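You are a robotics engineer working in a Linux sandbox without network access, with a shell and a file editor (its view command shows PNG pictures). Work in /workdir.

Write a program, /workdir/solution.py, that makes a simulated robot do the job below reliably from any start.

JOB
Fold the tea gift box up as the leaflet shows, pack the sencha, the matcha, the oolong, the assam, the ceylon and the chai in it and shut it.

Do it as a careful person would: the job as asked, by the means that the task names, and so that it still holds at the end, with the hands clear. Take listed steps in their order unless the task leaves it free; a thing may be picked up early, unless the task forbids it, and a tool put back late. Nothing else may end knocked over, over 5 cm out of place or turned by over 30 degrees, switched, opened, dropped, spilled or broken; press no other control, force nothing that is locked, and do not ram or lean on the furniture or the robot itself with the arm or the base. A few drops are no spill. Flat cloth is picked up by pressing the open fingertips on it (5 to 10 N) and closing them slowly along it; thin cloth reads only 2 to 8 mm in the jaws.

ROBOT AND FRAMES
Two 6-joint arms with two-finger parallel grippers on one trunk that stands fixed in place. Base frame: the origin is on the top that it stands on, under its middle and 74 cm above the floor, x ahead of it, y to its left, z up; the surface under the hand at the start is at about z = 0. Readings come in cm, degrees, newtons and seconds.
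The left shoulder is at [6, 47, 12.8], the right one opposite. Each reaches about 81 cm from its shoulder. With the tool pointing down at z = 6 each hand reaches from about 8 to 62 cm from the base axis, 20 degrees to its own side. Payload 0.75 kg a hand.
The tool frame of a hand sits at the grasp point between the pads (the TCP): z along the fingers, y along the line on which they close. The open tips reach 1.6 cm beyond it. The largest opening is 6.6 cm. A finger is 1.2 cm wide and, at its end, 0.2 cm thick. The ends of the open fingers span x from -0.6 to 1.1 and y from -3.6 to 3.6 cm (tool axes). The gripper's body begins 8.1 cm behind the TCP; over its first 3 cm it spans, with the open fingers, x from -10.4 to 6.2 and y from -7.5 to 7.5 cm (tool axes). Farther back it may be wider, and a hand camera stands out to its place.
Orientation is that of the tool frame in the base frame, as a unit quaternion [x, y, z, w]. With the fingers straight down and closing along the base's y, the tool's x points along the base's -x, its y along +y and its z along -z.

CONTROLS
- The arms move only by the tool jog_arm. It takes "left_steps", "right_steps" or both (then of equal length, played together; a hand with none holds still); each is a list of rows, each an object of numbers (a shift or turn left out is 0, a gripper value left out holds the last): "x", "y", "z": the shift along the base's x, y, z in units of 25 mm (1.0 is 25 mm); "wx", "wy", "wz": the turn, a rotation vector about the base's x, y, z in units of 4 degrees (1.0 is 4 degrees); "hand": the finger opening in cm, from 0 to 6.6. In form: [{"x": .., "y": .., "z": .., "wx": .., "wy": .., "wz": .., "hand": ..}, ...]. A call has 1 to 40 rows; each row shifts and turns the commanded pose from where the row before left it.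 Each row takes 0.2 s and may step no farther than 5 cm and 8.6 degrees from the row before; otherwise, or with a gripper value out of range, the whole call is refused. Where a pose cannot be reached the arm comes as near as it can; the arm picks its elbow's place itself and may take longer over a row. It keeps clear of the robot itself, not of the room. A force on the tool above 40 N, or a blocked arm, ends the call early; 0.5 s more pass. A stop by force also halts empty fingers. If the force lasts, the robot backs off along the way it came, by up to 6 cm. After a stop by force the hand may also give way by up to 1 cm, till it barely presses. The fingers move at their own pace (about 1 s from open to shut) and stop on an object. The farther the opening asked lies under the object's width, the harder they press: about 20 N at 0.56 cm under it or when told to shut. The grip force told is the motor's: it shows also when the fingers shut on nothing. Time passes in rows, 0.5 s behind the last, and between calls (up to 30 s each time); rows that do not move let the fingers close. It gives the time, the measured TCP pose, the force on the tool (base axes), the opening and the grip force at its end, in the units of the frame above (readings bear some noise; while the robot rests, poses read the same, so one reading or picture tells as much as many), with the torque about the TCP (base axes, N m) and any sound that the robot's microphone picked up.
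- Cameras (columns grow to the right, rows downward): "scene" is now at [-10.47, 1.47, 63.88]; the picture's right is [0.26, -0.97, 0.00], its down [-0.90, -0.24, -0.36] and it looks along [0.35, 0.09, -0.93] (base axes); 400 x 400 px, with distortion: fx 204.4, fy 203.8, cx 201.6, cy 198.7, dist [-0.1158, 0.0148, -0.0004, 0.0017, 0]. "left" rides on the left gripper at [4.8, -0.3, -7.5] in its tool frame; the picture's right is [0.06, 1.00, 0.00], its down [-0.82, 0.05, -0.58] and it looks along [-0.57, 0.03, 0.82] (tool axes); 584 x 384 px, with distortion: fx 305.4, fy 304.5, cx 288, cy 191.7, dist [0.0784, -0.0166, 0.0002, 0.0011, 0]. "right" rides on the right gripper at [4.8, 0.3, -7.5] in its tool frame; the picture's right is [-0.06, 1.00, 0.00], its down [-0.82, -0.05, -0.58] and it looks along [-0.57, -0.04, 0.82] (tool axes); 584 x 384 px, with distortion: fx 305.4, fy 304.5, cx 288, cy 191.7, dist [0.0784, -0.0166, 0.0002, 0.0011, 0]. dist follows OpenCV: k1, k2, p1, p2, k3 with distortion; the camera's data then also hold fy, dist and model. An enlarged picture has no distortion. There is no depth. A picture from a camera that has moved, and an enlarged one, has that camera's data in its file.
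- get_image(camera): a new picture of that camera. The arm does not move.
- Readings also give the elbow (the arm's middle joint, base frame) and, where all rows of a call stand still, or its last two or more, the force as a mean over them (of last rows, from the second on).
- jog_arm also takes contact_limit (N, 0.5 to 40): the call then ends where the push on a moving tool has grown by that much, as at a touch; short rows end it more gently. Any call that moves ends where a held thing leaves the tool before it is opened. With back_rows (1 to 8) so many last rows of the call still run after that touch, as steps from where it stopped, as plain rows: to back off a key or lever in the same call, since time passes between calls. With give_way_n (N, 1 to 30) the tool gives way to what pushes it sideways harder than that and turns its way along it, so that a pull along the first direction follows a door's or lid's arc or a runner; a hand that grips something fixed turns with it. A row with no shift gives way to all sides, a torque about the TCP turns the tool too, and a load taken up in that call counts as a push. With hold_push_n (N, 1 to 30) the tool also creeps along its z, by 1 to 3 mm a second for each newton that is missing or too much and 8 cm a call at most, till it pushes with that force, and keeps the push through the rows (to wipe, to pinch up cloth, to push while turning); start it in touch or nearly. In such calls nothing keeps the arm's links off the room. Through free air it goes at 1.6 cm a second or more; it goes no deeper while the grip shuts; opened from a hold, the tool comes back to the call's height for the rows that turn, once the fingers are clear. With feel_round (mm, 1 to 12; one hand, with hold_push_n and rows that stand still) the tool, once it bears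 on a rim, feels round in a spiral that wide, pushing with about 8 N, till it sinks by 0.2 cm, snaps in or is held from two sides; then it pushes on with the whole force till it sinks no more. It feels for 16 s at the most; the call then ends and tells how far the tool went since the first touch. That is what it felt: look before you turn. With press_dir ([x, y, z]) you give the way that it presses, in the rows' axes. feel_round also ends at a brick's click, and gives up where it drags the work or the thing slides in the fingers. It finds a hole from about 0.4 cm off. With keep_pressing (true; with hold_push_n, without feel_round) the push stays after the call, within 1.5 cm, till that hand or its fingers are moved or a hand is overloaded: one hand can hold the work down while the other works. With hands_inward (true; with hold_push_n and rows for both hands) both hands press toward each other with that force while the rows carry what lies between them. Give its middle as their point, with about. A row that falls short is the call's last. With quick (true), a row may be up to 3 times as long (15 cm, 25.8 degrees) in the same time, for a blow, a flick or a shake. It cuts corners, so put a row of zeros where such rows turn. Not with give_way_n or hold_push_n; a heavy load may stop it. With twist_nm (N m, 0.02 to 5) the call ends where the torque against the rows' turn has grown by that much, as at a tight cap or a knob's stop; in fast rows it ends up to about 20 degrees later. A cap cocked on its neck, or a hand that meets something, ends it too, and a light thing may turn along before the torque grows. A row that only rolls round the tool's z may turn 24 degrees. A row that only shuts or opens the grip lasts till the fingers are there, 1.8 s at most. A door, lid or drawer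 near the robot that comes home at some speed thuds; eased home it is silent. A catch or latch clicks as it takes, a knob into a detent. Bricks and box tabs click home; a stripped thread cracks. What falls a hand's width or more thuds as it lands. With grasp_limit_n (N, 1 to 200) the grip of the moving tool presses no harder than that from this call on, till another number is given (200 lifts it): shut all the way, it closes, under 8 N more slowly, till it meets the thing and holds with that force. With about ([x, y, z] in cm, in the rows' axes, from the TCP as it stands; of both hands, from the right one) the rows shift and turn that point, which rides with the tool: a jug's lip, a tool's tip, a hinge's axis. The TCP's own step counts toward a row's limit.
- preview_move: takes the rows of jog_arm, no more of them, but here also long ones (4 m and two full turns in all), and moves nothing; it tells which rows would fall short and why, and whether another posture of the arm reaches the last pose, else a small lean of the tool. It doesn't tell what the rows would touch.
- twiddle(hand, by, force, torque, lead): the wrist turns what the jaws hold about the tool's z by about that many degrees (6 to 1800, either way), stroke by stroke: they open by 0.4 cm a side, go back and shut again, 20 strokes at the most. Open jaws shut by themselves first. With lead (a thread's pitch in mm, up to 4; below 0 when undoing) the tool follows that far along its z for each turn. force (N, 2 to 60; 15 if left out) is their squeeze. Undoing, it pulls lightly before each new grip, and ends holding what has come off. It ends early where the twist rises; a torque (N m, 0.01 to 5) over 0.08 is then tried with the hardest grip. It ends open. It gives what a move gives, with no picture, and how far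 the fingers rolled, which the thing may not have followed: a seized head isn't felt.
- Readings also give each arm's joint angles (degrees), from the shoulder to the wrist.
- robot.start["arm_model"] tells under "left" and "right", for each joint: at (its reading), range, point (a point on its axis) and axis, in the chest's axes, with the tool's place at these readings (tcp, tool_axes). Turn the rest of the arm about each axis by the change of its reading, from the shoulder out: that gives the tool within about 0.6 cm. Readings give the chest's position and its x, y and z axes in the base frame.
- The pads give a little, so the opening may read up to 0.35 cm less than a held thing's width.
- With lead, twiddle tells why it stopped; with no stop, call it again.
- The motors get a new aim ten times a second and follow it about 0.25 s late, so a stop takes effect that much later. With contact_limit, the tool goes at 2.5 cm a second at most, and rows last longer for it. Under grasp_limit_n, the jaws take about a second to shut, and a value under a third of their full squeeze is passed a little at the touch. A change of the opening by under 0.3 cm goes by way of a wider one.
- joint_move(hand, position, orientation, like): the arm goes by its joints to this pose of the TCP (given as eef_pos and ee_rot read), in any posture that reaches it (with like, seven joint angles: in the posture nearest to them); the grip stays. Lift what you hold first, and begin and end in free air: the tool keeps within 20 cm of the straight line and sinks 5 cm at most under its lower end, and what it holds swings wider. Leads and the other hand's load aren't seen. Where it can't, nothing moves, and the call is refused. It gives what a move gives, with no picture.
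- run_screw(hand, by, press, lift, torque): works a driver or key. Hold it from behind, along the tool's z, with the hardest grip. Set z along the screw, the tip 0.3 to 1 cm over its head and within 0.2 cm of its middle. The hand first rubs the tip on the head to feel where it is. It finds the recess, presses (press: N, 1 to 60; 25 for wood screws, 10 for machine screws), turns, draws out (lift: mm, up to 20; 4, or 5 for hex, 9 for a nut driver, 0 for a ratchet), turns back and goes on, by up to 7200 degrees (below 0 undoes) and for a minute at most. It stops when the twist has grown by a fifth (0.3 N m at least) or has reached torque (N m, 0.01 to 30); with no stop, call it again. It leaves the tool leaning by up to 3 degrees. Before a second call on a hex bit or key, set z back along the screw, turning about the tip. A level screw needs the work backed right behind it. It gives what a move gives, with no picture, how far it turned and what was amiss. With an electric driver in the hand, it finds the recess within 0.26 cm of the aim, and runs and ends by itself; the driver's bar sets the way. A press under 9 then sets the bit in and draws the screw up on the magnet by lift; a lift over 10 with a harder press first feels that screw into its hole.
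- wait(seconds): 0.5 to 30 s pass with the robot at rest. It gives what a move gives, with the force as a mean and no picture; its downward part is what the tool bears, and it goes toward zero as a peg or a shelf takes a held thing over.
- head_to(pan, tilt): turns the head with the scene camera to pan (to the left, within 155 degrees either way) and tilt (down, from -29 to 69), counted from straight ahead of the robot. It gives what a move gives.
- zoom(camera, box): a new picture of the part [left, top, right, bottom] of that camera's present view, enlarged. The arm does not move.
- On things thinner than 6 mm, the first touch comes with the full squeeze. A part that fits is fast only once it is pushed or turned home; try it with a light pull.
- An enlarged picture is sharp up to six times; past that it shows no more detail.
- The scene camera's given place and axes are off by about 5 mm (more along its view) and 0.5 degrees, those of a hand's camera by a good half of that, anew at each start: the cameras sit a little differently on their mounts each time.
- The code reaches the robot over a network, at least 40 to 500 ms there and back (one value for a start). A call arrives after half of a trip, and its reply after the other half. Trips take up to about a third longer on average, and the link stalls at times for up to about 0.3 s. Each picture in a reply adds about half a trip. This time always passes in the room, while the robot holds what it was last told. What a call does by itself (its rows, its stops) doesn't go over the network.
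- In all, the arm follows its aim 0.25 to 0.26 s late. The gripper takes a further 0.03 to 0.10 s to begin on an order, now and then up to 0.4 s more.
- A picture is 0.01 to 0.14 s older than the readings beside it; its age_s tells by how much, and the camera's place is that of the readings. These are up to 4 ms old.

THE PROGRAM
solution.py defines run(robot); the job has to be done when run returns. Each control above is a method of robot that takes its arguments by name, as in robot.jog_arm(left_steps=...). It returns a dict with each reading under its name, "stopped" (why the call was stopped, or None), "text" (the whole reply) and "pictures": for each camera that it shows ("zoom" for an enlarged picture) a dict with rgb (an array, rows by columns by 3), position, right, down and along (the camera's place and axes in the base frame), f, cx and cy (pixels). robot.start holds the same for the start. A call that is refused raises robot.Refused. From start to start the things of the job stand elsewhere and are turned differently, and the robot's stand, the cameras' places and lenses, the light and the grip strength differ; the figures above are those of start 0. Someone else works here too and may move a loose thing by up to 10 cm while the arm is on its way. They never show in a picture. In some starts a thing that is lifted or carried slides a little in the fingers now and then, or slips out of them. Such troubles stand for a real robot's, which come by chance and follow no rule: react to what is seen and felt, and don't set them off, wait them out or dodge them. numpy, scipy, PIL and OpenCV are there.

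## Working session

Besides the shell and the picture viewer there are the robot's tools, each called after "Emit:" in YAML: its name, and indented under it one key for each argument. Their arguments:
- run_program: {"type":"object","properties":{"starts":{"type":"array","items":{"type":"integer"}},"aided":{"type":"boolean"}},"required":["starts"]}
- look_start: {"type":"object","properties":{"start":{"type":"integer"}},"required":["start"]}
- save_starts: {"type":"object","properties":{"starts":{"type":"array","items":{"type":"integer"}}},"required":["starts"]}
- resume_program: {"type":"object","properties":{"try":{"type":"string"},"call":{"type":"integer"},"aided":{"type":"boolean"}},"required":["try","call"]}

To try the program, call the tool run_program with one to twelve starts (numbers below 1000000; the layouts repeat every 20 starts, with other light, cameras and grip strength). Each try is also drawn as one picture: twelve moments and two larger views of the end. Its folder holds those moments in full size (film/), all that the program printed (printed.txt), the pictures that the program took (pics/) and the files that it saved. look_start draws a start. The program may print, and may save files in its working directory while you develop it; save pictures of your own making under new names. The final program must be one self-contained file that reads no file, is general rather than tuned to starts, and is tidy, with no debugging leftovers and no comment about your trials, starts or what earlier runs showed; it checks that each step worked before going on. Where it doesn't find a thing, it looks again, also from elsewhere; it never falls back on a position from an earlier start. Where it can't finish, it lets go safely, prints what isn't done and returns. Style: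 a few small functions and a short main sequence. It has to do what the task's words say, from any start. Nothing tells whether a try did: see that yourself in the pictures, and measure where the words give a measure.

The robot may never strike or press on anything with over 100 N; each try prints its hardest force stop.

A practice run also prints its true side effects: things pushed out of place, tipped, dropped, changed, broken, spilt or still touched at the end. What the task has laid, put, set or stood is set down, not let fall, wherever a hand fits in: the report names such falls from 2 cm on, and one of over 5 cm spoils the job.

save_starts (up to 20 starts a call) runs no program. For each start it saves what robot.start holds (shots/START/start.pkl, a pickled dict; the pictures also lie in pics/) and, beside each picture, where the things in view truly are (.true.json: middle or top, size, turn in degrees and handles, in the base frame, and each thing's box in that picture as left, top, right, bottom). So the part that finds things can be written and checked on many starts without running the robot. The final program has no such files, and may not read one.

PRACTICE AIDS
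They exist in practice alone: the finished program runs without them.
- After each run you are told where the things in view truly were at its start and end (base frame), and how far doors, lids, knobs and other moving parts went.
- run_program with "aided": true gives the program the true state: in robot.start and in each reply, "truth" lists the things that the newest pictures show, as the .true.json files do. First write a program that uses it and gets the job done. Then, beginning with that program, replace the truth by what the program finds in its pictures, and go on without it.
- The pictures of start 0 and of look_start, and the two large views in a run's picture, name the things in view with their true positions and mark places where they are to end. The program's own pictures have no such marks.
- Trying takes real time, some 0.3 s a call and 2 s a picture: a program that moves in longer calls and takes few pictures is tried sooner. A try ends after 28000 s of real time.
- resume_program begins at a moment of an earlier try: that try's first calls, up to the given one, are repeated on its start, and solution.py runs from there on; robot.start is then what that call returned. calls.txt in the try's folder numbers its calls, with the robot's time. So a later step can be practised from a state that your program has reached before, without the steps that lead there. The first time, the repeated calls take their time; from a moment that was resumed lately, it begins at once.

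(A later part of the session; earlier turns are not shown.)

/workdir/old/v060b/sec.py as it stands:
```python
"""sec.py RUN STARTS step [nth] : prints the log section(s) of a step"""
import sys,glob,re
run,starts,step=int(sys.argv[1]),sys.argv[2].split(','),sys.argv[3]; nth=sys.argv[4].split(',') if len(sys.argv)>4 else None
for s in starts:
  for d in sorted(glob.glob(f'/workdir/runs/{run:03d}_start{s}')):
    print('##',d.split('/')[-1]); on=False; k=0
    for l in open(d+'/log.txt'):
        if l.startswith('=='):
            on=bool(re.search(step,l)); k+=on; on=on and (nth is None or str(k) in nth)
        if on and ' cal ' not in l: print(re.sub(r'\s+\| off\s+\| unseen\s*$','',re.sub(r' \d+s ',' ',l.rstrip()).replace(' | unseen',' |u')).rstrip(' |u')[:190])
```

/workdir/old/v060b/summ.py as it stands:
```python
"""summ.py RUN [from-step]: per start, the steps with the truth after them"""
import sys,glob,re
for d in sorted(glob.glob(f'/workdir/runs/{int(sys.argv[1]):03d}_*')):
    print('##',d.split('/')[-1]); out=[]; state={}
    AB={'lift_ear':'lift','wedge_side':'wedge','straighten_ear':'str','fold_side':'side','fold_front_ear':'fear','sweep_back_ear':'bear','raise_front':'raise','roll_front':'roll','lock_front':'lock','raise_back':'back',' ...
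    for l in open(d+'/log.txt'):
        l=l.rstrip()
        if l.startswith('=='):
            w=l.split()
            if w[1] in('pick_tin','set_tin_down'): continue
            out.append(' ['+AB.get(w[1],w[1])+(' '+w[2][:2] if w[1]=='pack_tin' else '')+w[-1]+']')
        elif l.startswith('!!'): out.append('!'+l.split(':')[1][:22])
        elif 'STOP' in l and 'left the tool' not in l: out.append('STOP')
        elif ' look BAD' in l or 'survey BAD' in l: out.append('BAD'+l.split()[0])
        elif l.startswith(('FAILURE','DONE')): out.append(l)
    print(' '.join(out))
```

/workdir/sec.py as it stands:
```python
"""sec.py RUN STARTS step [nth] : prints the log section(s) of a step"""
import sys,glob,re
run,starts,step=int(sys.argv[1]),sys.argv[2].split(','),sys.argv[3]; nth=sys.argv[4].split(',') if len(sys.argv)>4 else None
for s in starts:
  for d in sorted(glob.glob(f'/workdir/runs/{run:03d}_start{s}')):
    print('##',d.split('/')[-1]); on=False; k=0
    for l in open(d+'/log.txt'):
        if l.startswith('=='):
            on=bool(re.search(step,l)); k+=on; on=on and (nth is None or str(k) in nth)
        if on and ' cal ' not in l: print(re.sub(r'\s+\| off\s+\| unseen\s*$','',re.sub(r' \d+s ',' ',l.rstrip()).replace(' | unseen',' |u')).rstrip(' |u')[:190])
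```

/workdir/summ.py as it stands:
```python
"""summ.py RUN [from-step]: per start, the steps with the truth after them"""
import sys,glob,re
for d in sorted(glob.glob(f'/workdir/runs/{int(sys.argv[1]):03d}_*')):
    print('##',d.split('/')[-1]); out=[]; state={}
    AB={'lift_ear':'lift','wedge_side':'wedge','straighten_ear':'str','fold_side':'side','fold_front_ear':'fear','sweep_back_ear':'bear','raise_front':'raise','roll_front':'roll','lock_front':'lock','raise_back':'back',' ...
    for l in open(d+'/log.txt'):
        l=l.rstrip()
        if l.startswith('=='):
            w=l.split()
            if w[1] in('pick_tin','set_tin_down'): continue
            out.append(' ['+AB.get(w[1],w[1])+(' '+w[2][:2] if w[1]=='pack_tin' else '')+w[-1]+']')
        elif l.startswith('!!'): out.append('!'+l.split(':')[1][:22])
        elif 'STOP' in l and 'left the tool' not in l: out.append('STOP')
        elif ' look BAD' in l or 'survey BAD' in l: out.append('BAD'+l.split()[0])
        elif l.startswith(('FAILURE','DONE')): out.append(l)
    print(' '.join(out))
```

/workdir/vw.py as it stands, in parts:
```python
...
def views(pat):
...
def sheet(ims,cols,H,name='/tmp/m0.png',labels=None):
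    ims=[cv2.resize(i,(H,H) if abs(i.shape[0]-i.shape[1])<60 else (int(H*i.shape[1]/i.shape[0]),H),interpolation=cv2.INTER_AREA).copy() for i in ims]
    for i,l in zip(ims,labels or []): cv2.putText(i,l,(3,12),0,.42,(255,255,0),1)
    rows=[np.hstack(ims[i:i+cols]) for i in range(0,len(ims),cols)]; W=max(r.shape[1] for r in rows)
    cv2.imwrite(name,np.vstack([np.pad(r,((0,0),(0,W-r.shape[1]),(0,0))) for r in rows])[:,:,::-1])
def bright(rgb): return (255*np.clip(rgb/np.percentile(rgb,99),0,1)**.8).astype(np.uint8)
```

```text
truly, at the start (base frame, cm): tea gift box middle [17.0, 3.1, 0.2], turned -85.0 degrees; sencha middle [6.6, 30.2, 1.0], turned -122.0 degrees; tea gift box inside top [17.2, 3.2, 0.3], turned -85.0 degrees; matcha middle [3.5, -13.8, 1.0], turned -93.0 degrees; oolong middle [15.3, 30.8, 1.0], turned -103.0 degrees; assam middle [10.5, -14.8, 1.0], turned -95.0 degrees; ceylon middle [22.1, 26.4, 1.0], turned -85.0 degrees; chai middle [19.9, -14.0, 1.0], turned -94.0 degrees; tea gift box right lid wing middle [35.3, -4.8, 0.2], turned to 0.0 degrees (shut 90.0, open 0.0); tea gift box lid middle [34.3, 4.6, 0.2], turned to 0.0 degrees (shut 90.0, open 0.0); tea gift box right back ear middle [26.7, -6.5, 0.2], turned to 0.0 degrees (shut 90.0, open 0.0); box leaflet middle [53.1, 6.1, 13.4], turned -85.0 degrees; tea gift box lid flap middle [42.2, 5.2, 0.2], turned to -0.1 degrees (shut 90.0, open 0.0); tea gift box back wall middle [25.9, 3.9, 0.2], turned to 0.0 degrees (shut 90.0, open 0.0); tea gift box left lid wing middle [33.8, 13.9, 0.2], turned to 0.0 degrees (shut 90.0, open 0.0); tea gift box right side middle [17.9, -7.2, 0.2], turned to -0.0 degrees (shut 90.0, open 0.0)
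truly, at the end (base frame, cm): tea gift box middle [12.1, 14.1, 0.2], turned -84.0 degrees; sencha middle [7.8, 18.1, 1.3], turned -112.0 degrees; tea gift box inside top [12.3, 14.1, 0.3], turned -84.0 degrees; matcha middle [8.8, 8.9, 1.3], turned -81.0 degrees; oolong middle [11.7, 18.4, 1.3], turned -93.0 degrees; assam middle [12.7, 10.4, 1.3], turned -77.0 degrees; ceylon middle [8.3, 13.5, 1.3], turned -75.0 degrees; chai middle [12.2, 14.2, 1.3], turned -75.0 degrees; tea gift box left lid wing middle [28.1, 23.4, 4.6], turned to 96.5 degrees (shut 90.0, open 0.0); tea gift box left back ear middle [18.3, 20.5, 2.4], turned to 79.4 degrees (shut 90.0, open 0.0); tea gift box left side middle [11.3, 22.3, 2.4], turned to 88.8 degrees (shut 90.0, open 0.0); tea gift box lid flap middle [34.9, 16.5, 6.2], turned to 77.5 degrees (shut 90.0, open 0.0); tea gift box lid middle [29.0, 15.9, 2.9], turned to -1.4 degrees (shut 90.0, open 0.0); tea gift box back wall middle [20.9, 15.1, 0.8], turned to 15.7 degrees (shut 90.0, open 0.0); orange t-shirt middle [41.0, 52.4, 2.2], its own corners (two of the hem, then the upper outer ends) [[38.6, 57.4, 0.3], [41.6, 51.9, 0.2], [34.8, 49.1, 0.1], [52.5, 56.7, 0.2]], the middle of its top edge [44.5, 47.8, 0.2], 22% lying open; tea gift box left front ear middle [5.3, 18.8, 2.5], turned to 89.9 degrees (shut 90.0, open 0.0)
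truly, parts that move: tea gift box right lid wing turns from 90 (shut) to 0 (open) degrees: 0 at the start, 0 to 172 on the way, 95.5 at the end; tea gift box lid turns from 90 (shut) to 0 (open) degrees: 0 at the start, -2.4 to 9.2 on the way, -1.4 at the end; tea gift box right back ear turns from 90 (shut) to 0 (open) degrees: 0 at the start, -19.9 to 94.9 on the way, 85.3 at the end; tea gift box lid flap turns from 90 (shut) to 0 (open) degrees: -0.1 at the start, -0.5 to 139.8 on the way, 77.5 at the end; tea gift box back wall turns from 90 (shut) to 0 (open) degrees: 0 at the start, -1.8 to 39 on the way, 15.7 at the end; tea gift box left lid wing turns from 90 (shut) to 0 (open) degrees: 0 at the start, 0 to 172 on the way, 96.5 at the end; tea gift box right side turns from 90 (shut) to 0 (open) degrees: -0 at the start, -0 to 143.5 on the way, 88.9 at the end; tea gift box left side turns from 90 (shut) to 0 (open) degrees: -0 at the start, -0 to 146.2 on the way, 88.8 at the end

start 19: the program ran to its end; ended at 567 s after 278 calls; force stops 0; side effects: none; picture: runs/063_start19/film.png
truly, at the start (base frame, cm): tea gift box middle [17.0, 12.0, 0.2], turned -90.0 degrees; sencha middle [4.1, 28.8, 1.0], turned -78.0 degrees; tea gift box inside top [17.2, 12.0, 0.3], turned -90.0 degrees; matcha middle [4.3, -9.8, 1.0], turned -133.0 degrees; oolong middle [11.0, 30.8, 1.0], turned -69.0 degrees; assam middle [13.5, -10.3, 1.0], turned -88.0 degrees; ceylon middle [24.2, 29.9, 1.0], turned -94.0 degrees; chai middle [23.3, -10.5, 1.0], turned -100.0 degrees; tea gift box left back ear middle [25.9, 22.3, 0.2], turned to 0.0 degrees (shut 90.0, open 0.0); orange t-shirt middle [41.0, 52.3, 2.2], its own corners (two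 of the hem, then the upper outer ends) [[38.7, 57.3, 0.3], [41.6, 51.9, 0.2], [34.8, 49.1, 0.1], [52.5, 56.7, 0.2]], the middle of its top edge [44.5, 47.8, 0.2], 22% lying open; tea gift box left lid wing middle [34.6, 21.2, 0.2], turned to 0.0 degrees (shut 90.0, open 0.0); tea gift box left side middle [17.0, 22.4, 0.2], turned to -0.0 degrees (shut 90.0, open 0.0); tea gift box back wall middle [25.9, 11.9, 0.2], turned to 0.0 degrees (shut 90.0, open 0.0); tea gift box lid middle [34.3, 11.9, 0.2], turned to 0.0 degrees (shut 90.0, open 0.0); box leaflet middle [53.2, 11.8, 13.4], turned -90.0 degrees; tea gift box left front ear middle [7.9, 22.4, 0.2], turned to -0.0 degrees (shut 90.0, open 0.0)
truly, at the end (base frame, cm): tea gift box middle [13.4, 7.3, 0.2], turned -102.0 degrees; sencha middle [12.1, 12.4, 1.3], turned -87.0 degrees; tea gift box inside top [13.6, 7.3, 0.3], turned -102.0 degrees; matcha middle [10.2, 3.4, 1.3], turned -144.0 degrees; oolong middle [16.5, 11.3, 1.3], turned -85.0 degrees; assam middle [14.7, 2.4, 1.3], turned -101.0 degrees; ceylon middle [10.9, 8.3, 1.3], turned -107.0 degrees; chai middle [15.7, 6.6, 1.3], turned -112.0 degrees; tea gift box left lid wing middle [22.1, 13.1, 9.8], turned to 97.3 degrees (shut 90.0, open 0.0); tea gift box right lid wing middle [18.8, -1.5, 9.8], turned to 96.9 degrees (shut 90.0, open 0.0); tea gift box left side middle [15.2, 15.3, 2.4], turned to 88.9 degrees (shut 90.0, open 0.0); tea gift box left back ear middle [20.9, 11.5, 2.4], turned to 88.9 degrees (shut 90.0, open 0.0); orange t-shirt middle [41.0, 52.3, 2.2], its own corners (two of the hem, then the upper outer ends) [[38.7, 57.3, 0.3], [41.6, 51.9, 0.2], [34.8, 49.1, 0.1], [52.5, 56.7, 0.2]], the middle of its top edge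 [44.5, 47.8, 0.2], 22% lying open; tea gift box right back ear middle [18.4, 0.4, 2.4], turned to 88.9 degrees (shut 90.0, open 0.0); tea gift box lid flap middle [19.7, 5.9, 16.5], turned to 60.0 degrees (shut 90.0, open 0.0); tea gift box lid middle [22.1, 5.4, 9.7], turned to 47.5 degrees (shut 90.0, open 0.0)
truly, parts that move: tea gift box left back ear turns from 90 (shut) to 0 (open) degrees: 0 at the start, -37.7 to 95.1 on the way, 88.9 at the end; tea gift box left lid wing turns from 90 (shut) to 0 (open) degrees: 0 at the start, 0 to 172 on the way, 97.3 at the end; tea gift box left side turns from 90 (shut) to 0 (open) degrees: -0 at the start, -0 to 149 on the way, 88.9 at the end; tea gift box back wall turns from 90 (shut) to 0 (open) degrees: 0 at the start, -4.3 to 38.4 on the way, 17 at the end; tea gift box lid turns from 90 (shut) to 0 (open) degrees: 0 at the start, -1 to 84.5 on the way, 47.5 at the end; tea gift box left front ear turns from 90 (shut) to 0 (open) degrees: -0 at the start, -37.8 to 115 on the way, 89.6 at the end; tea gift box right side turns from 90 (shut) to 0 (open) degrees: -0 at the start, -0 to 142.3 on the way, 88.9 at the end; tea gift box right front ear turns from 90 (shut) to 0 (open) degrees: -0 at the start, -17.1 to 115.3 on the way, 89.6 at the end

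start 4: the program ran to its end; ended at 665 s after 325 calls; force stops 0; side effects: none; picture: runs/063_start4/film.png
truly, at the start (base frame, cm): tea gift box middle [17.0, 12.6, 0.2], turned -99.0 degrees; sencha middle [3.3, 30.6, 1.0], turned -120.0 degrees; tea gift box inside top [17.2, 12.6, 0.3], turned -99.0 degrees; matcha middle [4.3, -11.2, 1.0], turned -93.0 degrees; oolong middle [14.0, 30.2, 1.0], turned -107.0 degrees; assam middle [11.0, -11.3, 1.0], turned -81.0 degrees; ceylon middle [22.3, 29.3, 1.0], turned -107.0 degrees; chai middle [19.3, -9.5, 1.0], turned -67.0 degrees; orange t-shirt middle [41.0, 52.3, 2.2], its own corners (two of the hem, then the upper outer ends) [[38.7, 57.3, 0.3], [41.6, 51.9, 0.2], [34.8, 49.1, 0.1], [52.5, 56.7, 0.2]], the middle of its top edge [44.5, 47.8, 0.2], 22% lying open; tea gift box left lid wing middle [35.9, 19.1, 0.2], turned to 0.0 degrees (shut 90.0, open 0.0); tea gift box left back ear middle [27.4, 21.5, 0.2], turned to 0.0 degrees (shut 90.0, open 0.0); tea gift box left side middle [18.7, 22.9, 0.2], turned to -0.0 degrees (shut 90.0, open 0.0); box leaflet middle [52.7, 6.8, 13.4], turned -99.0 degrees; tea gift box lid middle [34.1, 9.8, 0.2], turned to 0.0 degrees (shut 90.0, open 0.0); tea gift box back wall middle [25.8, 11.2, 0.2], turned to 0.0 degrees (shut 90.0, open 0.0); tea gift box lid flap middle [42.0, 8.6, 0.2], turned to -0.1 degrees (shut 90.0, open 0.0)
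truly, at the end (base frame, cm): tea gift box middle [14.2, 10.6, 0.2], turned -99.0 degrees; sencha middle [12.8, 15.5, 1.3], turned -108.0 degrees; tea gift box inside top [14.3, 10.6, 0.3], turned -99.0 degrees; matcha middle [11.2, 6.6, 1.3], turned -91.0 degrees; oolong middle [17.3, 14.9, 1.3], turned -109.0 degrees; assam middle [15.8, 5.8, 1.3], turned -80.0 degrees; ceylon middle [11.8, 11.3, 1.3], turned -109.0 degrees; chai middle [16.6, 10.2, 1.3], turned -68.0 degrees; tea gift box left lid wing middle [22.3, 17.1, 9.7], turned to 88.9 degrees (shut 90.0, open 0.0); tea gift box left side middle [15.4, 18.7, 2.4], turned to 89.0 degrees (shut 90.0, open 0.0); tea gift box left back ear middle [21.3, 15.2, 2.4], turned to 88.9 degrees (shut 90.0, open 0.0); tea gift box lid flap middle [20.7, 9.6, 17.1], turned to 35.8 degrees (shut 90.0, open 0.0); orange t-shirt middle [41.0, 52.3, 2.2], its own corners (two of the hem, then the upper outer ends) [[38.7, 57.3, 0.3], [41.6, 51.9, 0.2], [34.8, 49.1, 0.1], [52.5, 56.7, 0.2]], the middle of its top edge [44.5, 47.8, 0.2], 22% lying open; tea gift box lid middle [22.8, 9.2, 9.7], turned to 48.7 degrees (shut 90.0, open 0.0); tea gift box right lid wing middle [19.9, 2.0, 9.7], turned to 94.3 degrees (shut 90.0, open 0.0); tea gift box back wall middle [22.2, 9.3, 1.9], turned to 49.5 degrees (shut 90.0, open 0.0)
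truly, parts that move: tea gift box left lid wing turns from 90 (shut) to 0 (open) degrees: 0 at the start, 0 to 158.2 on the way, 88.9 at the end; tea gift box left back ear turns from 90 (shut) to 0 (open) degrees: 0 at the start, -47.6 to 93.2 on the way, 88.9 at the end; tea gift box left side turns from 90 (shut) to 0 (open) degrees: -0 at the start, -0 to 151.6 on the way, 89 at the end; tea gift box lid turns from 90 (shut) to 0 (open) degrees: 0 at the start, -1.4 to 87.8 on the way, 48.7 at the end; tea gift box back wall turns from 90 (shut) to 0 (open) degrees: 0 at the start, -3.8 to 49.5 on the way, 49.5 at the end; tea gift box lid flap turns from 90 (shut) to 0 (open) degrees: -0.1 at the start, -0.1 to 133.3 on the way, 35.8 at the end; tea gift box right side turns from 90 (shut) to 0 (open) degrees: -0 at the start, -0 to 142.5 on the way, 89 at the end; tea gift box right front ear turns from 90 (shut) to 0 (open) degrees: -0 at the start, -17.6 to 116.9 on the way, 89.6 at the end

start 14: the program ran to its end; ended at 649 s after 320 calls; force stops 0; side effects: none; picture: runs/063_start14/film.png
truly, at the start (base frame, cm): tea gift box middle [16.9, 9.9, 0.2], turned -91.0 degrees; sencha middle [2.6, 27.0, 1.0], turned -78.0 degrees; tea gift box inside top [17.1, 9.9, 0.3], turned -91.0 degrees; matcha middle [3.1, -9.6, 1.0], turned -95.0 degrees; oolong middle [12.0, 29.4, 1.0], turned -89.0 degrees; assam middle [13.9, -14.5, 1.0], turned -84.0 degrees; ceylon middle [21.6, 30.4, 1.0], turned -107.0 degrees; chai middle [22.4, -12.3, 1.0], turned -114.0 degrees; tea gift box left lid wing middle [34.6, 19.1, 0.2], turned to 0.0 degrees (shut 90.0, open 0.0); tea gift box left back ear middle [25.9, 20.2, 0.2], turned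 to 0.0 degrees (shut 90.0, open 0.0); orange t-shirt middle [41.0, 52.3, 2.2], its own corners (two of the hem, then the upper outer ends) [[38.7, 57.3, 0.3], [41.6, 51.9, 0.2], [34.8, 49.1, 0.1], [52.5, 56.7, 0.2]], the middle of its top edge [44.5, 47.8, 0.2], 22% lying open; tea gift box left side middle [17.0, 20.4, 0.2], turned to -0.0 degrees (shut 90.0, open 0.0); tea gift box lid middle [34.2, 9.7, 0.2], turned to 0.0 degrees (shut 90.0, open 0.0); tea gift box back wall middle [25.8, 9.8, 0.2], turned to 0.0 degrees (shut 90.0, open 0.0); box leaflet middle [53.1, 9.5, 13.4], turned -91.0 degrees; tea gift box lid flap middle [42.2, 9.7, 0.2], turned to -0.1 degrees (shut 90.0, open 0.0)
truly, at the end (base frame, cm): tea gift box middle [13.2, 9.1, 0.2], turned -95.0 degrees; sencha middle [11.4, 13.9, 1.3], turned -76.0 degrees; tea gift box inside top [13.4, 9.0, 0.3], turned -95.0 degrees; matcha middle [10.5, 4.8, 1.3], turned -124.0 degrees; oolong middle [16.0, 13.2, 1.3], turned -93.0 degrees; assam middle [15.3, 4.2, 1.3], turned -85.0 degrees; ceylon middle [10.9, 9.4, 1.3], turned -109.0 degrees; chai middle [15.8, 8.7, 1.3], turned -115.0 degrees; tea gift box left lid wing middle [21.9, 15.8, 9.6], turned to 96.4 degrees (shut 90.0, open 0.0); tea gift box left side middle [14.0, 17.2, 2.4], turned to 89.0 degrees (shut 90.0, open 0.0); tea gift box left back ear middle [20.1, 14.1, 2.4], turned to 88.9 degrees (shut 90.0, open 0.0); tea gift box right lid wing middle [20.6, 0.9, 9.6], turned to 96.4 degrees (shut 90.0, open 0.0); tea gift box lid flap middle [21.1, 8.4, 16.5], turned to 57.0 degrees (shut 90.0, open 0.0); tea gift box lid middle [22.9, 8.2, 9.4], turned to 48.3 degrees (shut 90.0, open 0.0); orange t-shirt middle [41.0, 52.3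, 2.2], its own corners (two of the hem, then the upper outer ends) [[38.7, 57.3, 0.3], [41.6, 51.9, 0.2], [34.8, 49.1, 0.1], [52.5, 56.7, 0.2]], the middle of its top edge [44.5, 47.8, 0.2], 22% lying open; tea gift box left front ear middle [7.4, 14.9, 2.5], turned to 89.6 degrees (shut 90.0, open 0.0)
truly, parts that move: tea gift box left lid wing turns from 90 (shut) to 0 (open) degrees: 0 at the start, 0 to 171.2 on the way, 96.4 at the end; tea gift box left back ear turns from 90 (shut) to 0 (open) degrees: 0 at the start, -38.5 to 94.1 on the way, 88.9 at the end; tea gift box left side turns from 90 (shut) to 0 (open) degrees: -0 at the start, -0 to 149.4 on the way, 89 at the end; tea gift box lid turns from 90 (shut) to 0 (open) degrees: 0 at the start, -0.5 to 85.3 on the way, 48.3 at the end; tea gift box back wall turns from 90 (shut) to 0 (open) degrees: 0 at the start, -2.5 to 37.4 on the way, 16.1 at the end; tea gift box lid flap turns from 90 (shut) to 0 (open) degrees: -0.1 at the start, -0.1 to 129.2 on the way, 57 at the end; tea gift box right side turns from 90 (shut) to 0 (open) degrees: -0 at the start, -0 to 142.7 on the way, 89 at the end; tea gift box left front ear turns from 90 (shut) to 0 (open) degrees: -0 at the start, -38.6 to 114.3 on the way, 89.6 at the end

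start 6: the program ran to its end; ended at 608 s after 317 calls; force stops 0; side effects: none; picture: runs/063_start6/film.png
truly, at the start (base frame, cm): tea gift box middle [16.9, 10.7, 0.2], turned -95.0 degrees; sencha middle [3.0, 26.8, 1.0], turned -63.0 degrees; tea gift box inside top [17.1, 10.7, 0.3], turned -95.0 degrees; matcha middle [3.5, -14.9, 1.0], turned -103.0 degrees; oolong middle [11.7, 28.1, 1.0], turned -81.0 degrees; assam middle [12.5, -12.1, 1.0], turned -74.0 degrees; ceylon middle [19.5, 28.7, 1.0], turned -100.0 degrees; chai middle [23.7, -11.3, 1.0], turned -108.0 degrees; tea gift box right back ear middle [24.8, -0.4, 0.2], turned to 0.0 degrees (shut 90.0, open 0.0); tea gift box right lid wing middle [33.6, -0.2, 0.2], turned to 0.0 degrees (shut 90.0, open 0.0); tea gift box back wall middle [25.8, 9.9, 0.2], turned to 0.0 degrees (shut 90.0, open 0.0); tea gift box lid middle [34.2, 9.2, 0.2], turned to 0.0 degrees (shut 90.0, open 0.0); tea gift box right side middle [16.0, 0.3, 0.2], turned to -0.0 degrees (shut 90.0, open 0.0); tea gift box lid flap middle [42.1, 8.5, 0.2], turned to -0.1 degrees (shut 90.0, open 0.0); orange t-shirt middle [41.0, 52.3, 2.2], its own corners (two of the hem, then the upper outer ends) [[38.7, 57.3, 0.3], [41.6, 51.9, 0.2], [34.8, 49.1, 0.1], [52.5, 56.7, 0.2]], the middle of its top edge [44.5, 47.8, 0.2], 22% lying open; box leaflet middle [52.9, 7.5, 13.4], turned -95.0 degrees
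truly, at the end (base frame, cm): tea gift box middle [13.2, 7.4, 0.2], turned -100.0 degrees; sencha middle [11.6, 12.3, 1.3], turned -67.0 degrees; tea gift box inside top [13.4, 7.4, 0.3], turned -100.0 degrees; matcha middle [10.0, 3.2, 1.3], turned -112.0 degrees; oolong middle [16.4, 11.6, 1.3], turned -91.0 degrees; assam middle [15.2, 2.7, 1.3], turned -80.0 degrees; ceylon middle [11.0, 7.8, 1.3], turned -109.0 degrees; chai middle [15.6, 7.0, 1.3], turned -118.0 degrees; tea gift box left lid wing middle [23.2, 13.3, 9.6], turned to 95.0 degrees (shut 90.0, open 0.0); tea gift box left side middle [14.7, 15.5, 2.4], turned to 88.9 degrees (shut 90.0, open 0.0); tea gift box left back ear middle [20.5, 11.9, 2.4], turned to 89.5 degrees (shut 90.0, open 0.0); tea gift box right lid wing middle [20.5, -1.5, 9.6], turned to 95.8 degrees (shut 90.0, open 0.0); orange t-shirt middle [41.0, 52.3, 2.2], its own corners (two of the hem, then the upper outer ends) [[38.7, 57.3, 0.3], [41.6, 51.9, 0.2], [34.8, 49.1, 0.1], [52.5, 56.7, 0.2]], the middle of its top edge [44.5, 47.8, 0.2], 22% lying open; tea gift box lid flap middle [22.3, 5.8, 16.3], turned to 62.1 degrees (shut 90.0, open 0.0); tea gift box lid middle [23.5, 5.6, 9.2], turned to 46.3 degrees (shut 90.0, open 0.0); tea gift box back wall middle [21.5, 5.9, 1.6], turned to 40.4 degrees (shut 90.0, open 0.0)
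truly, parts that move: tea gift box right back ear turns from 90 (shut) to 0 (open) degrees: 0 at the start, -21.3 to 94.9 on the way, 89.4 at the end; tea gift box right lid wing turns from 90 (shut) to 0 (open) degrees: 0 at the start, 0 to 172 on the way, 95.8 at the end; tea gift box back wall turns from 90 (shut) to 0 (open) degrees: 0 at the start, -3.1 to 40.4 on the way, 40.4 at the end; tea gift box lid turns from 90 (shut) to 0 (open) degrees: 0 at the start, -1.1 to 82.7 on the way, 46.3 at the end; tea gift box right side turns from 90 (shut) to 0 (open) degrees: -0 at the start, -0 to 143.9 on the way, 88.9 at the end; tea gift box lid flap turns from 90 (shut) to 0 (open) degrees: -0.1 at the start, -0.1 to 139 on the way, 62.1 at the end; tea gift box right front ear turns from 90 (shut) to 0 (open) degrees: -0 at the start, -21.3 to 115 on the way, 89.6 at the end; tea gift box left side turns from 90 (shut) to 0 (open) degrees: -0 at the start, -0 to 148.4 on the way, 88.9 at the end

start 1: the program ran to its end; ended at 735 s after 307 calls; force stops 0; side effects: none; picture: runs/063_start1/film.png
truly, at the start (base frame, cm): tea gift box middle [16.7, 9.0, 0.2], turned -87.0 degrees; sencha middle [6.4, 29.3, 1.0], turned -135.0 degrees; tea gift box inside top [16.9, 9.0, 0.3], turned -87.0 degrees; matcha middle [4.8, -11.7, 1.0], turned -106.0 degrees; oolong middle [15.0, 28.7, 1.0], turned -110.0 degrees; assam middle [11.3, -13.6, 1.0], turned -99.0 degrees; ceylon middle [24.8, 28.7, 1.0], turned -88.0 degrees; chai middle [21.3, -14.9, 1.0], turned -101.0 degrees; orange t-shirt middle [41.0, 52.3, 2.2], its own corners (two of the hem, then the upper outer ends) [[38.7, 57.3, 0.3], [41.6, 51.9, 0.2], [34.8, 49.1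, 0.1], [52.5, 56.7, 0.2]], the middle of its top edge [44.5, 47.8, 0.2], 22% lying open; tea gift box left lid wing middle [33.8, 19.3, 0.2], turned to 0.0 degrees (shut 90.0, open 0.0); tea gift box left back ear middle [25.0, 19.9, 0.2], turned to 0.0 degrees (shut 90.0, open 0.0); tea gift box left side middle [16.1, 19.4, 0.2], turned to -0.0 degrees (shut 90.0, open 0.0); tea gift box lid middle [34.0, 9.9, 0.2], turned to 0.0 degrees (shut 90.0, open 0.0); box leaflet middle [52.8, 10.9, 13.4], turned -87.0 degrees; tea gift box lid flap middle [41.9, 10.4, 0.2], turned to -0.1 degrees (shut 90.0, open 0.0); tea gift box back wall middle [25.6, 9.5, 0.2], turned to 0.0 degrees (shut 90.0, open 0.0)
truly, at the end (base frame, cm): tea gift box middle [12.3, 9.7, 0.2], turned -97.0 degrees; sencha middle [10.4, 14.7, 1.3], turned -139.0 degrees; tea gift box inside top [12.5, 9.6, 0.3], turned -97.0 degrees; matcha middle [9.6, 5.4, 1.3], turned -108.0 degrees; oolong middle [15.1, 14.0, 1.3], turned -114.0 degrees; assam middle [14.4, 5.0, 1.3], turned -102.0 degrees; ceylon middle [9.9, 10.5, 1.3], turned -92.0 degrees; chai middle [15.3, 9.3, 1.3], turned -105.0 degrees; tea gift box left lid wing middle [21.6, 16.1, 9.6], turned to 97.5 degrees (shut 90.0, open 0.0); tea gift box left side middle [13.3, 17.8, 2.4], turned to 89.0 degrees (shut 90.0, open 0.0); tea gift box left back ear middle [19.3, 14.5, 2.4], turned to 89.1 degrees (shut 90.0, open 0.0); tea gift box lid flap middle [20.8, 8.6, 16.3], turned to 61.8 degrees (shut 90.0, open 0.0); tea gift box right lid wing middle [19.7, 1.2, 9.6], turned to 95.8 degrees (shut 90.0, open 0.0); tea gift box lid middle [22.3, 8.4, 9.3], turned to 47.3 degrees (shut 90.0, open 0.0); orange t-shirt middle [41.0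, 52.3, 2.2], its own corners (two of the hem, then the upper outer ends) [[38.7, 57.3, 0.3], [41.6, 51.9, 0.2], [34.8, 49.1, 0.1], [52.5, 56.7, 0.2]], the middle of its top edge [44.5, 47.8, 0.2], 22% lying open; tea gift box back wall middle [20.6, 8.6, 1.7], turned to 42.1 degrees (shut 90.0, open 0.0)
truly, parts that move: tea gift box left lid wing turns from 90 (shut) to 0 (open) degrees: 0 at the start, 0 to 171.3 on the way, 97.5 at the end; tea gift box left back ear turns from 90 (shut) to 0 (open) degrees: 0 at the start, -36.6 to 94.2 on the way, 89.1 at the end; tea gift box left side turns from 90 (shut) to 0 (open) degrees: -0 at the start, -0 to 148.8 on the way, 89 at the end; tea gift box lid turns from 90 (shut) to 0 (open) degrees: 0 at the start, -0.6 to 84.6 on the way, 47.3 at the end; tea gift box lid flap turns from 90 (shut) to 0 (open) degrees: -0.1 at the start, -0.1 to 136 on the way, 61.8 at the end; tea gift box back wall turns from 90 (shut) to 0 (open) degrees: 0 at the start, -4 to 42.1 on the way, 42.1 at the end; tea gift box right side turns from 90 (shut) to 0 (open) degrees: -0 at the start, -0 to 142.4 on the way, 89 at the end; tea gift box left front ear turns from 90 (shut) to 0 (open) degrees: -0 at the start, -36.7 to 114.7 on the way, 89.6 at the end
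```

```bash
cd /workdir; python3 summ.py 63 | sed 's/\[wedge#11\]  \[lift#11\]//; s/\[tin \(..\)#[0-9]*\]/\1/g; s/  */ /g' | cut -c1-600; python3 sec.py 63 0,2,4,14 'shut_lid' 1 | grep -v "^#[0-9]*  l -[56]\.[0-9],[34]\.[0-9],[56]"
```

```text
## 063_start0
 [str#25] [side#29] [seesaw#38] [side#50] [fear#61] [fear#70] [raise#79] [roll#94] [lock#101] [bear#114] [bear#118] [back#125] [flap#135] [wing#145] [wing#155] se ma oo as ce BAD#238 ch [shut#254] BAD#274 DONE
## 063_start1
 [str#25] [side#29] [seesaw#38] [side#50] [fear#61] [fear#70] [raise#79] [roll#91] [lock#98] [bear#111] [bear#115] [back#121] [flap#133] [wing#143] [wing#152] se ma oo as ce ch BAD#246 [shut#247] BAD#267 [shut#267] BAD#287 [shut#287] FAILURE the lid panel won't fold
## 063_start11
 [str#25] [side#29] [seesaw#37] [side#49] [fear#60] [fear#69] [fear#77] [raise#86] [roll#98] [lock#106] [bear#119] [bear#123] [back#130] [flap#142] [wing#152] [wing#162] se ma oo as ce BAD#250 ch [shut#266] BAD#286 [shut#286] [shut#306] FAILURE the lid panel won't fold
## 063_start13
 [str#24] [side#28] [seesaw#36] [side#48] [fear#60] [fear#69] [raise#78] [roll#90] [lock#97] [bear#110] [bear#116] [back#122] BAD#134 [back#134] BAD#146 [back#146] BAD#158 FAILURE the back panel won't fold
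## 063_start14
 [str#25] [side#29] [seesaw#39] [side#51] [fear#62] [fear#71] [raise#80] [roll#92] [lock#99] [bear#112] [bear#118] [back#125] [flap#137] [wing#147] [wing#157] se BAD#180 ma oo as ce ch [shut#260] BAD#280 [shut#280] BAD#300 [shut#300] BAD#320 FAILURE the lid panel won't fold
## 063_start15
 STOP ! a move was stopped [back_off#15] [lift#21] STOP ! a move was stopped [back_off#24] [lift#30] STOP ! a move was stopped [back_off#33] ! the left back ear pan [back_off#39] [wedge#45] [lift#45] STOP ! a move was stopped [back_off#48] [lift#54] STOP ! a move was stopped [back_off#57] [lift#63] STOP ! a move was stopped [back_off#66] ! the left back ear pan [back_off#72] [wedge#78] [lift#78] STOP ! a move was stopped [back_off#81] [lift#87] STOP ! a move was stopped [back_off#90] [lift#96] STOP ! a move was stopped [back_off#99] ! the left back ear pan [back_off#105] FAILURE the left side 
## 063_start17
 [str#24] [side#28] [seesaw#36] [side#48] [fear#59] [fear#68] [raise#77] [roll#91] [lock#98] [bear#111] [bear#117] [back#123] [flap#134] [wing#144] [wing#152] se ma oo as ce ch [shut#253] BAD#272 [shut#272] [shut#292] FAILURE the lid panel won't fold
## 063_start19
 [str#25] [side#29] [seesaw#39] [side#51] [fear#62] [fear#71] [raise#81] [roll#96] [lock#103] [bear#116] [bear#121] [back#128] [flap#138] [wing#148] [wing#157] se ma oo BAD#212 as ce BAD#242 ch BAD#257 [shut#258] BAD#278 DONE
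## 063_start2
 [str#25] [side#29] [seesaw#37] [side#49] [fear#60] [fear#69] [raise#78] [roll#90] [lock#97] [bear#110] [bear#114] [back#120] [flap#132] [wing#143] [wing#151] BAD#159 se ma oo BAD#204 as ce ch [shut#250] BAD#270 [shut#270] BAD#290 DONE
## 063_start4
 [str#25] [side#29] [seesaw#38] [side#50] [fear#59] [fear#68] [raise#78] [roll#90] [lock#97] [bear#110] [bear#116] [back#123] [flap#135] [wing#145] [wing#155] BAD#165 se ! a move was stopped [back_off#172] ma oo as BAD#236 ce BAD#249 ch BAD#264 [shut#265] BAD#285 [shut#285] BAD#305 [shut#305] BAD#325 FAILURE the lid panel won't fold
## 063_start6
 [str#25] [side#29] [seesaw#38] [side#50] [fear#61] [fear#70] [raise#79] [roll#91] [lock#98] [bear#111] [bear#117] [back#124] [flap#136] [wing#146] [wing#156] se ma oo as ce ch [shut#257] BAD#277 [shut#277] [shut#297] FAILURE the lid panel won't fold
## 063_start9
 [str#25] [side#29] [seesaw#39] [side#51] [fear#60] ! a move was stopped [back_off#64] [fear#70] [fear#79] [raise#88] [roll#100] [lock#108] [bear#121] [bear#125] [back#132] [flap#144] [wing#155] [wing#165] [wing#176] BAD#187 se ma oo as ce ch [shut#276] BAD#296 [shut#296] [shut#316] FAILURE the lid panel won't fold
## 063_start0
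== shut_lid right #254
#259  r 0.1,-6.3,9.3 e 0.3,-0.3,-0.2 F 1,-5,-0 | y=8.3 yaw=-5 lid=55
#260  l -6.9,2.4,11.5 e 0.0,-0.1,0.7 F 1,4,1 | RBE=90
#261  l -6.8,2.2,11.6 e 0.1,-0.3,0.8 F -0,-1,2
#262  l -6.9,2.1,11.4 e 0.0,-0.4,0.6 F -0,0,3
#263  r -0.6,-6.3,8.3 e 0.2,-0.3,-0.2 F 0,-6,-0 | lid=64
#264 before flap 66 l -6.9,2.1,11.3 e 0.0,-0.4,0.5 F -1,-0,2 | r -0.6,-6.3,8.3 e 0.2,-0.3,-0.2 F 0,-6,-0
#265  l -5.2,2.6,7.0 e -0.4,0.1,-0.3 F -4,-3,-0 | x=12.9 y=8.1 yaw=-8 flap=93
#266 flap pushed l -5.2,2.6,7.0 e -0.4,0.1,-0.3 F -4,-3,-0 | r -0.6,-6.3,8.3 e 0.1,-0.3,-0.3 F 0,-5,-0
#267  l -5.6,2.6,5.2 e -0.3,0.1,-0.3 F -1,1,4 | r -1.2,-6.2,6.5 e 0.2,-0.2,-0.2 F 1,1,5 | x=13.3 yaw=-11 flap=71 lid=77
#268  r -1.3,-6.2,5.9 e 0.3,-0.2,-0.0 F 1,1,5 | flap=57 lid=81
#269  l -8.1,2.9,8.3 e -0.2,-0.0,-0.2 F 0,-1,-4
#270 tucked l -8.1,2.9,8.3 e -0.2,-0.0,-0.2 F 0,-1,-4 | r -1.3,-6.2,5.9 e 0.3,-0.2,-0.1 F 2,2,5
#271  r -1.5,-6.1,5.2 e 0.2,-0.1,0.3 F 1,2,15 | flap=24 lid=86
#272  r -1.5,-6.3,8.5 e 0.2,-0.3,-0.4 F -0,0,-4 | y=7.8 yaw=-13 flap=48 lid=71
#273  l 10.9,26.0,12.2 e 0.3,0.0,0.2 F -4,-0,-3 | r 13.1,-32.1,12.4 e -0.1,-0.1,0.4 F 4,5,0 | LBE=89
#274 look BAD (52, 108)  | off x=-1.1 y=0.4 yaw=1 flap=42 |u lid=87 back=91
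DONE
## 063_start2
== shut_lid right #250
#254  l -6.2,3.5,4.9 e -0.2,-0.0,-0.3 F -2,-1,4
#255  r -0.3,-6.2,9.5 e -0.1,-0.2,0.0 F 1,-6,0 | y=7.4 yaw=-3 lid=59
#256  l -6.8,2.2,11.1 e 0.1,-0.3,0.5 F 1,5,0 | yaw=-4
#257  l -6.8,2.2,11.0 e 0.1,-0.3,0.4 F 1,4,1
#258  l -6.8,2.2,11.0 e 0.1,-0.3,0.4 F 1,2,1
#259  r -1.0,-6.1,8.6 e -0.3,-0.1,0.1 F 0,-6,0 | lid=65
#260 before flap 65 l -6.8,2.2,11.0 e 0.1,-0.3,0.4 F 1,2,0 | r -1.0,-6.1,8.6 e -0.3,-0.1,0.1 F 0,-6,0
#261  l -5.2,2.4,7.4 e -0.5,-0.1,-0.0 F -2,-1,3 | x=13.5 y=7.2 yaw=-6 flap=84 lid=67
#262 flap pushed l -5.2,2.4,7.4 e -0.5,-0.1,-0.0 F -2,-1,3 | r -1.0,-6.1,8.6 e -0.3,-0.1,0.0 F 0,-6,0
#263  l -5.6,2.3,5.6 e -0.3,-0.2,0.1 F -2,0,4 | r -1.2,-5.9,7.2 e 0.2,0.1,0.5 F 2,-1,10 | x=13.7 yaw=-8 flap=71 lid=79
#264  r -1.8,-5.9,6.1 e -0.2,0.1,0.1 F 1,0,6 | flap=56
#265  l -8.1,2.8,8.5 e -0.2,-0.2,0.0 F 0,-0,-3 | lid=82
#266 tucked l -8.1,2.8,8.5 e -0.2,-0.2,0.0 F 0,-0,-3 | r -1.8,-5.9,6.0 e -0.2,0.1,0.1 F 0,1,4
#267  r -1.9,-5.8,5.5 e -0.2,0.2,0.6 F 1,2,14 | flap=40 lid=85
#268  r -1.7,-5.9,8.9 e -0.0,0.1,-0.0 F -0,-1,-5 | x=14.0 y=6.8 yaw=-12 flap=61 lid=72
#269  l 9.4,27.0,12.3 e 0.4,-0.1,0.3 F -3,-1,-3 | r 14.5,-30.9,13.1 e 0.4,-0.1,1.1 F 3,4,1 | LBE=89 RBE=89
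#270 look BAD (55, 119)  | off x=-1.0 y=0.3 yaw=2 flap=32 |u lid=86 back=80
## 063_start4
== shut_lid right #265
#269  l -6.5,3.5,4.8 e -0.5,0.0,-0.4 F 1,2,6
#270  r -0.6,-6.0,9.6 e -0.4,0.0,0.1 F -1,-6,-0 | x=13.7 y=10.4 yaw=-2
#271  l -6.9,2.3,10.8 e 0.0,-0.2,0.1 F 1,6,-1 | yaw=-3
#272  l -6.8,2.3,10.8 e 0.0,-0.2,0.1 F 1,3,0
#273  l -6.9,2.3,10.9 e -0.0,-0.2,0.2 F -1,-1,-1
#274  r -1.0,-6.0,8.7 e -0.3,-0.0,0.1 F -0,-7,-1
#275 before flap 65 l -6.9,2.3,10.9 e -0.0,-0.2,0.2 F 0,-1,-0 | r -1.0,-6.0,8.7 e -0.3,-0.0,0.1 F -0,-7,-1
#276  l -5.0,2.5,7.4 e -0.3,0.0,-0.1 F -0,-1,2
#277 flap pushed l -5.0,2.5,7.4 e -0.3,0.0,-0.1 F -0,-1,2 | r -1.0,-6.0,8.7 e -0.3,0.0,0.2 F -1,-5,-0
#278  l -5.5,2.6,5.3 e -0.2,0.1,-0.2 F -0,-2,1 | r -1.7,-6.1,6.8 e -0.2,-0.1,0.1 F 0,0,3
#279  r -1.7,-6.0,6.1 e -0.1,0.0,0.2 F -1,1,3
#280  l -8.2,3.1,8.4 e -0.3,0.1,-0.1 F 1,0,-5
#281 tucked l -8.2,3.1,8.4 e -0.3,0.1,-0.1 F 1,0,-5 | r -1.7,-6.0,6.0 e -0.1,-0.0,0.1 F 0,0,2
#282  r -1.7,-6.2,4.3 e -0.0,-0.2,-0.6 F 0,-1,2
#283  r -1.8,-5.9,9.0 e -0.1,0.1,0.1 F -0,1,-4
#284  l 8.5,25.6,12.0 e -0.0,-0.2,0.0 F -4,0,-2 | r 16.5,-31.7,12.6 e 0.3,-0.0,0.6 F 4,4,-0 | lid=-1
#285 look BAD (69, 111)  | off x=0.7 yaw=1 lid=90 back=71 |u flap=90
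## 063_start14
== shut_lid right #260
#264  l -6.1,3.7,4.9 e -0.1,0.2,-0.2 F -3,-2,9
#265  r 0.2,-6.1,10.1 e 0.4,-0.1,0.7 F 0,-6,0 | x=12.9 y=9.6 yaw=1 lid=55
#266  l -6.7,2.5,11.1 e 0.2,-0.0,0.2 F 2,4,-0 | x=12.5 yaw=-1
#267  l -6.6,2.5,11.1 e 0.3,-0.0,0.2 F 2,4,-1
#268  l -6.7,2.5,11.1 e 0.2,-0.0,0.2 F 2,3,0
#269  r -0.6,-6.0,9.2 e 0.1,-0.0,0.7 F -1,-5,0 | lid=61
#270 before flap 60 l -6.7,2.4,11.1 e 0.2,-0.1,0.2 F 2,3,1 | r -0.6,-6.0,9.2 e 0.1,-0.0,0.7 F -1,-5,0
#271  l -4.9,2.5,8.2 e -0.5,0.0,-0.2 F -2,-0,5 | x=13.2 y=9.2 yaw=-4 flap=84 lid=63
#272 flap pushed l -4.9,2.5,8.2 e -0.5,0.0,-0.2 F -2,-0,5 | r -0.6,-6.1,9.2 e 0.1,-0.1,0.6 F -1,-5,0
#273  l -5.7,2.6,5.4 e -0.4,0.1,-0.1 F -2,-1,5 | r -1.3,-5.9,7.3 e 0.2,0.1,0.6 F 2,1,6 | flap=75 lid=76
#274  r -1.5,-5.9,6.7 e 0.1,0.1,0.7 F 0,2,5 | yaw=-5 flap=68 lid=78
#275  l -8.3,3.1,8.3 e -0.4,0.2,-0.2 F -1,-1,-5 | flap=66
#276 tucked l -8.3,3.1,8.3 e -0.4,0.2,-0.2 F -1,-1,-5 | r -1.6,-6.0,6.6 e 0.1,0.0,0.6 F 0,1,5
#277  r -1.7,-5.9,5.5 e 0.0,0.1,0.6 F 0,4,7 | flap=35 lid=85
#278  r -1.4,-6.0,9.3 e 0.3,-0.0,0.4 F -0,1,-4 | flap=56 lid=70
#279  l 10.1,25.1,12.3 e 0.0,-0.5,0.3 F -4,1,-2 | r 13.2,-32.6,13.0 e 0.2,-0.2,1.0 F 4,3,-1 | y=9.0 lid=47
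#280 look BAD (55, 100)  | off x=-1.2 flap=34 lid=43 |u back=88
```

```bash
cd /workdir && python3 sec.py 63 0,1,2,4,6,9,11,14,17,19 'fold_flap' 1 | grep -E "##|flap=" | sed 's/ e [^|]*|/|/g' | cut -c1-110 | awk '/##/{printf "\n%s",$2} !/##/{match($0,/flap=[-0-9]+/); printf " %s",substr($0,RSTART,RLENGTH)}'; echo; python3 - <<'E'
from vw import *
ims=[];L=[]
for r in ('0','2','4'):
    V=[v for v in views('063_start'+r) if v['step'].startswith('shut')][:4]
    for v in V: ims.append(bright(v['rgb'])); L.append(f"{r} #{v['n']}")
sheet(ims,4,380,labels=L)
E
```

```text
063_start0 flap=94 flap=130 flap=74 flap=75
063_start1 flap=96 flap=136 flap=77 flap=78
063_start2 flap=2 flap=97 flap=137 flap=76 flap=77
063_start4 flap=97 flap=133 flap=75 flap=76
063_start6 flap=2 flap=96 flap=139 flap=78 flap=78
063_start9 flap=97 flap=132 flap=74 flap=76
063_start11 flap=2 flap=98 flap=136 flap=77 flap=78
063_start14 flap=95 flap=129 flap=72 flap=74
063_start17 flap=96 flap=140 flap=78 flap=79
063_start19 flap=95 flap=134 flap=75 flap=2
```

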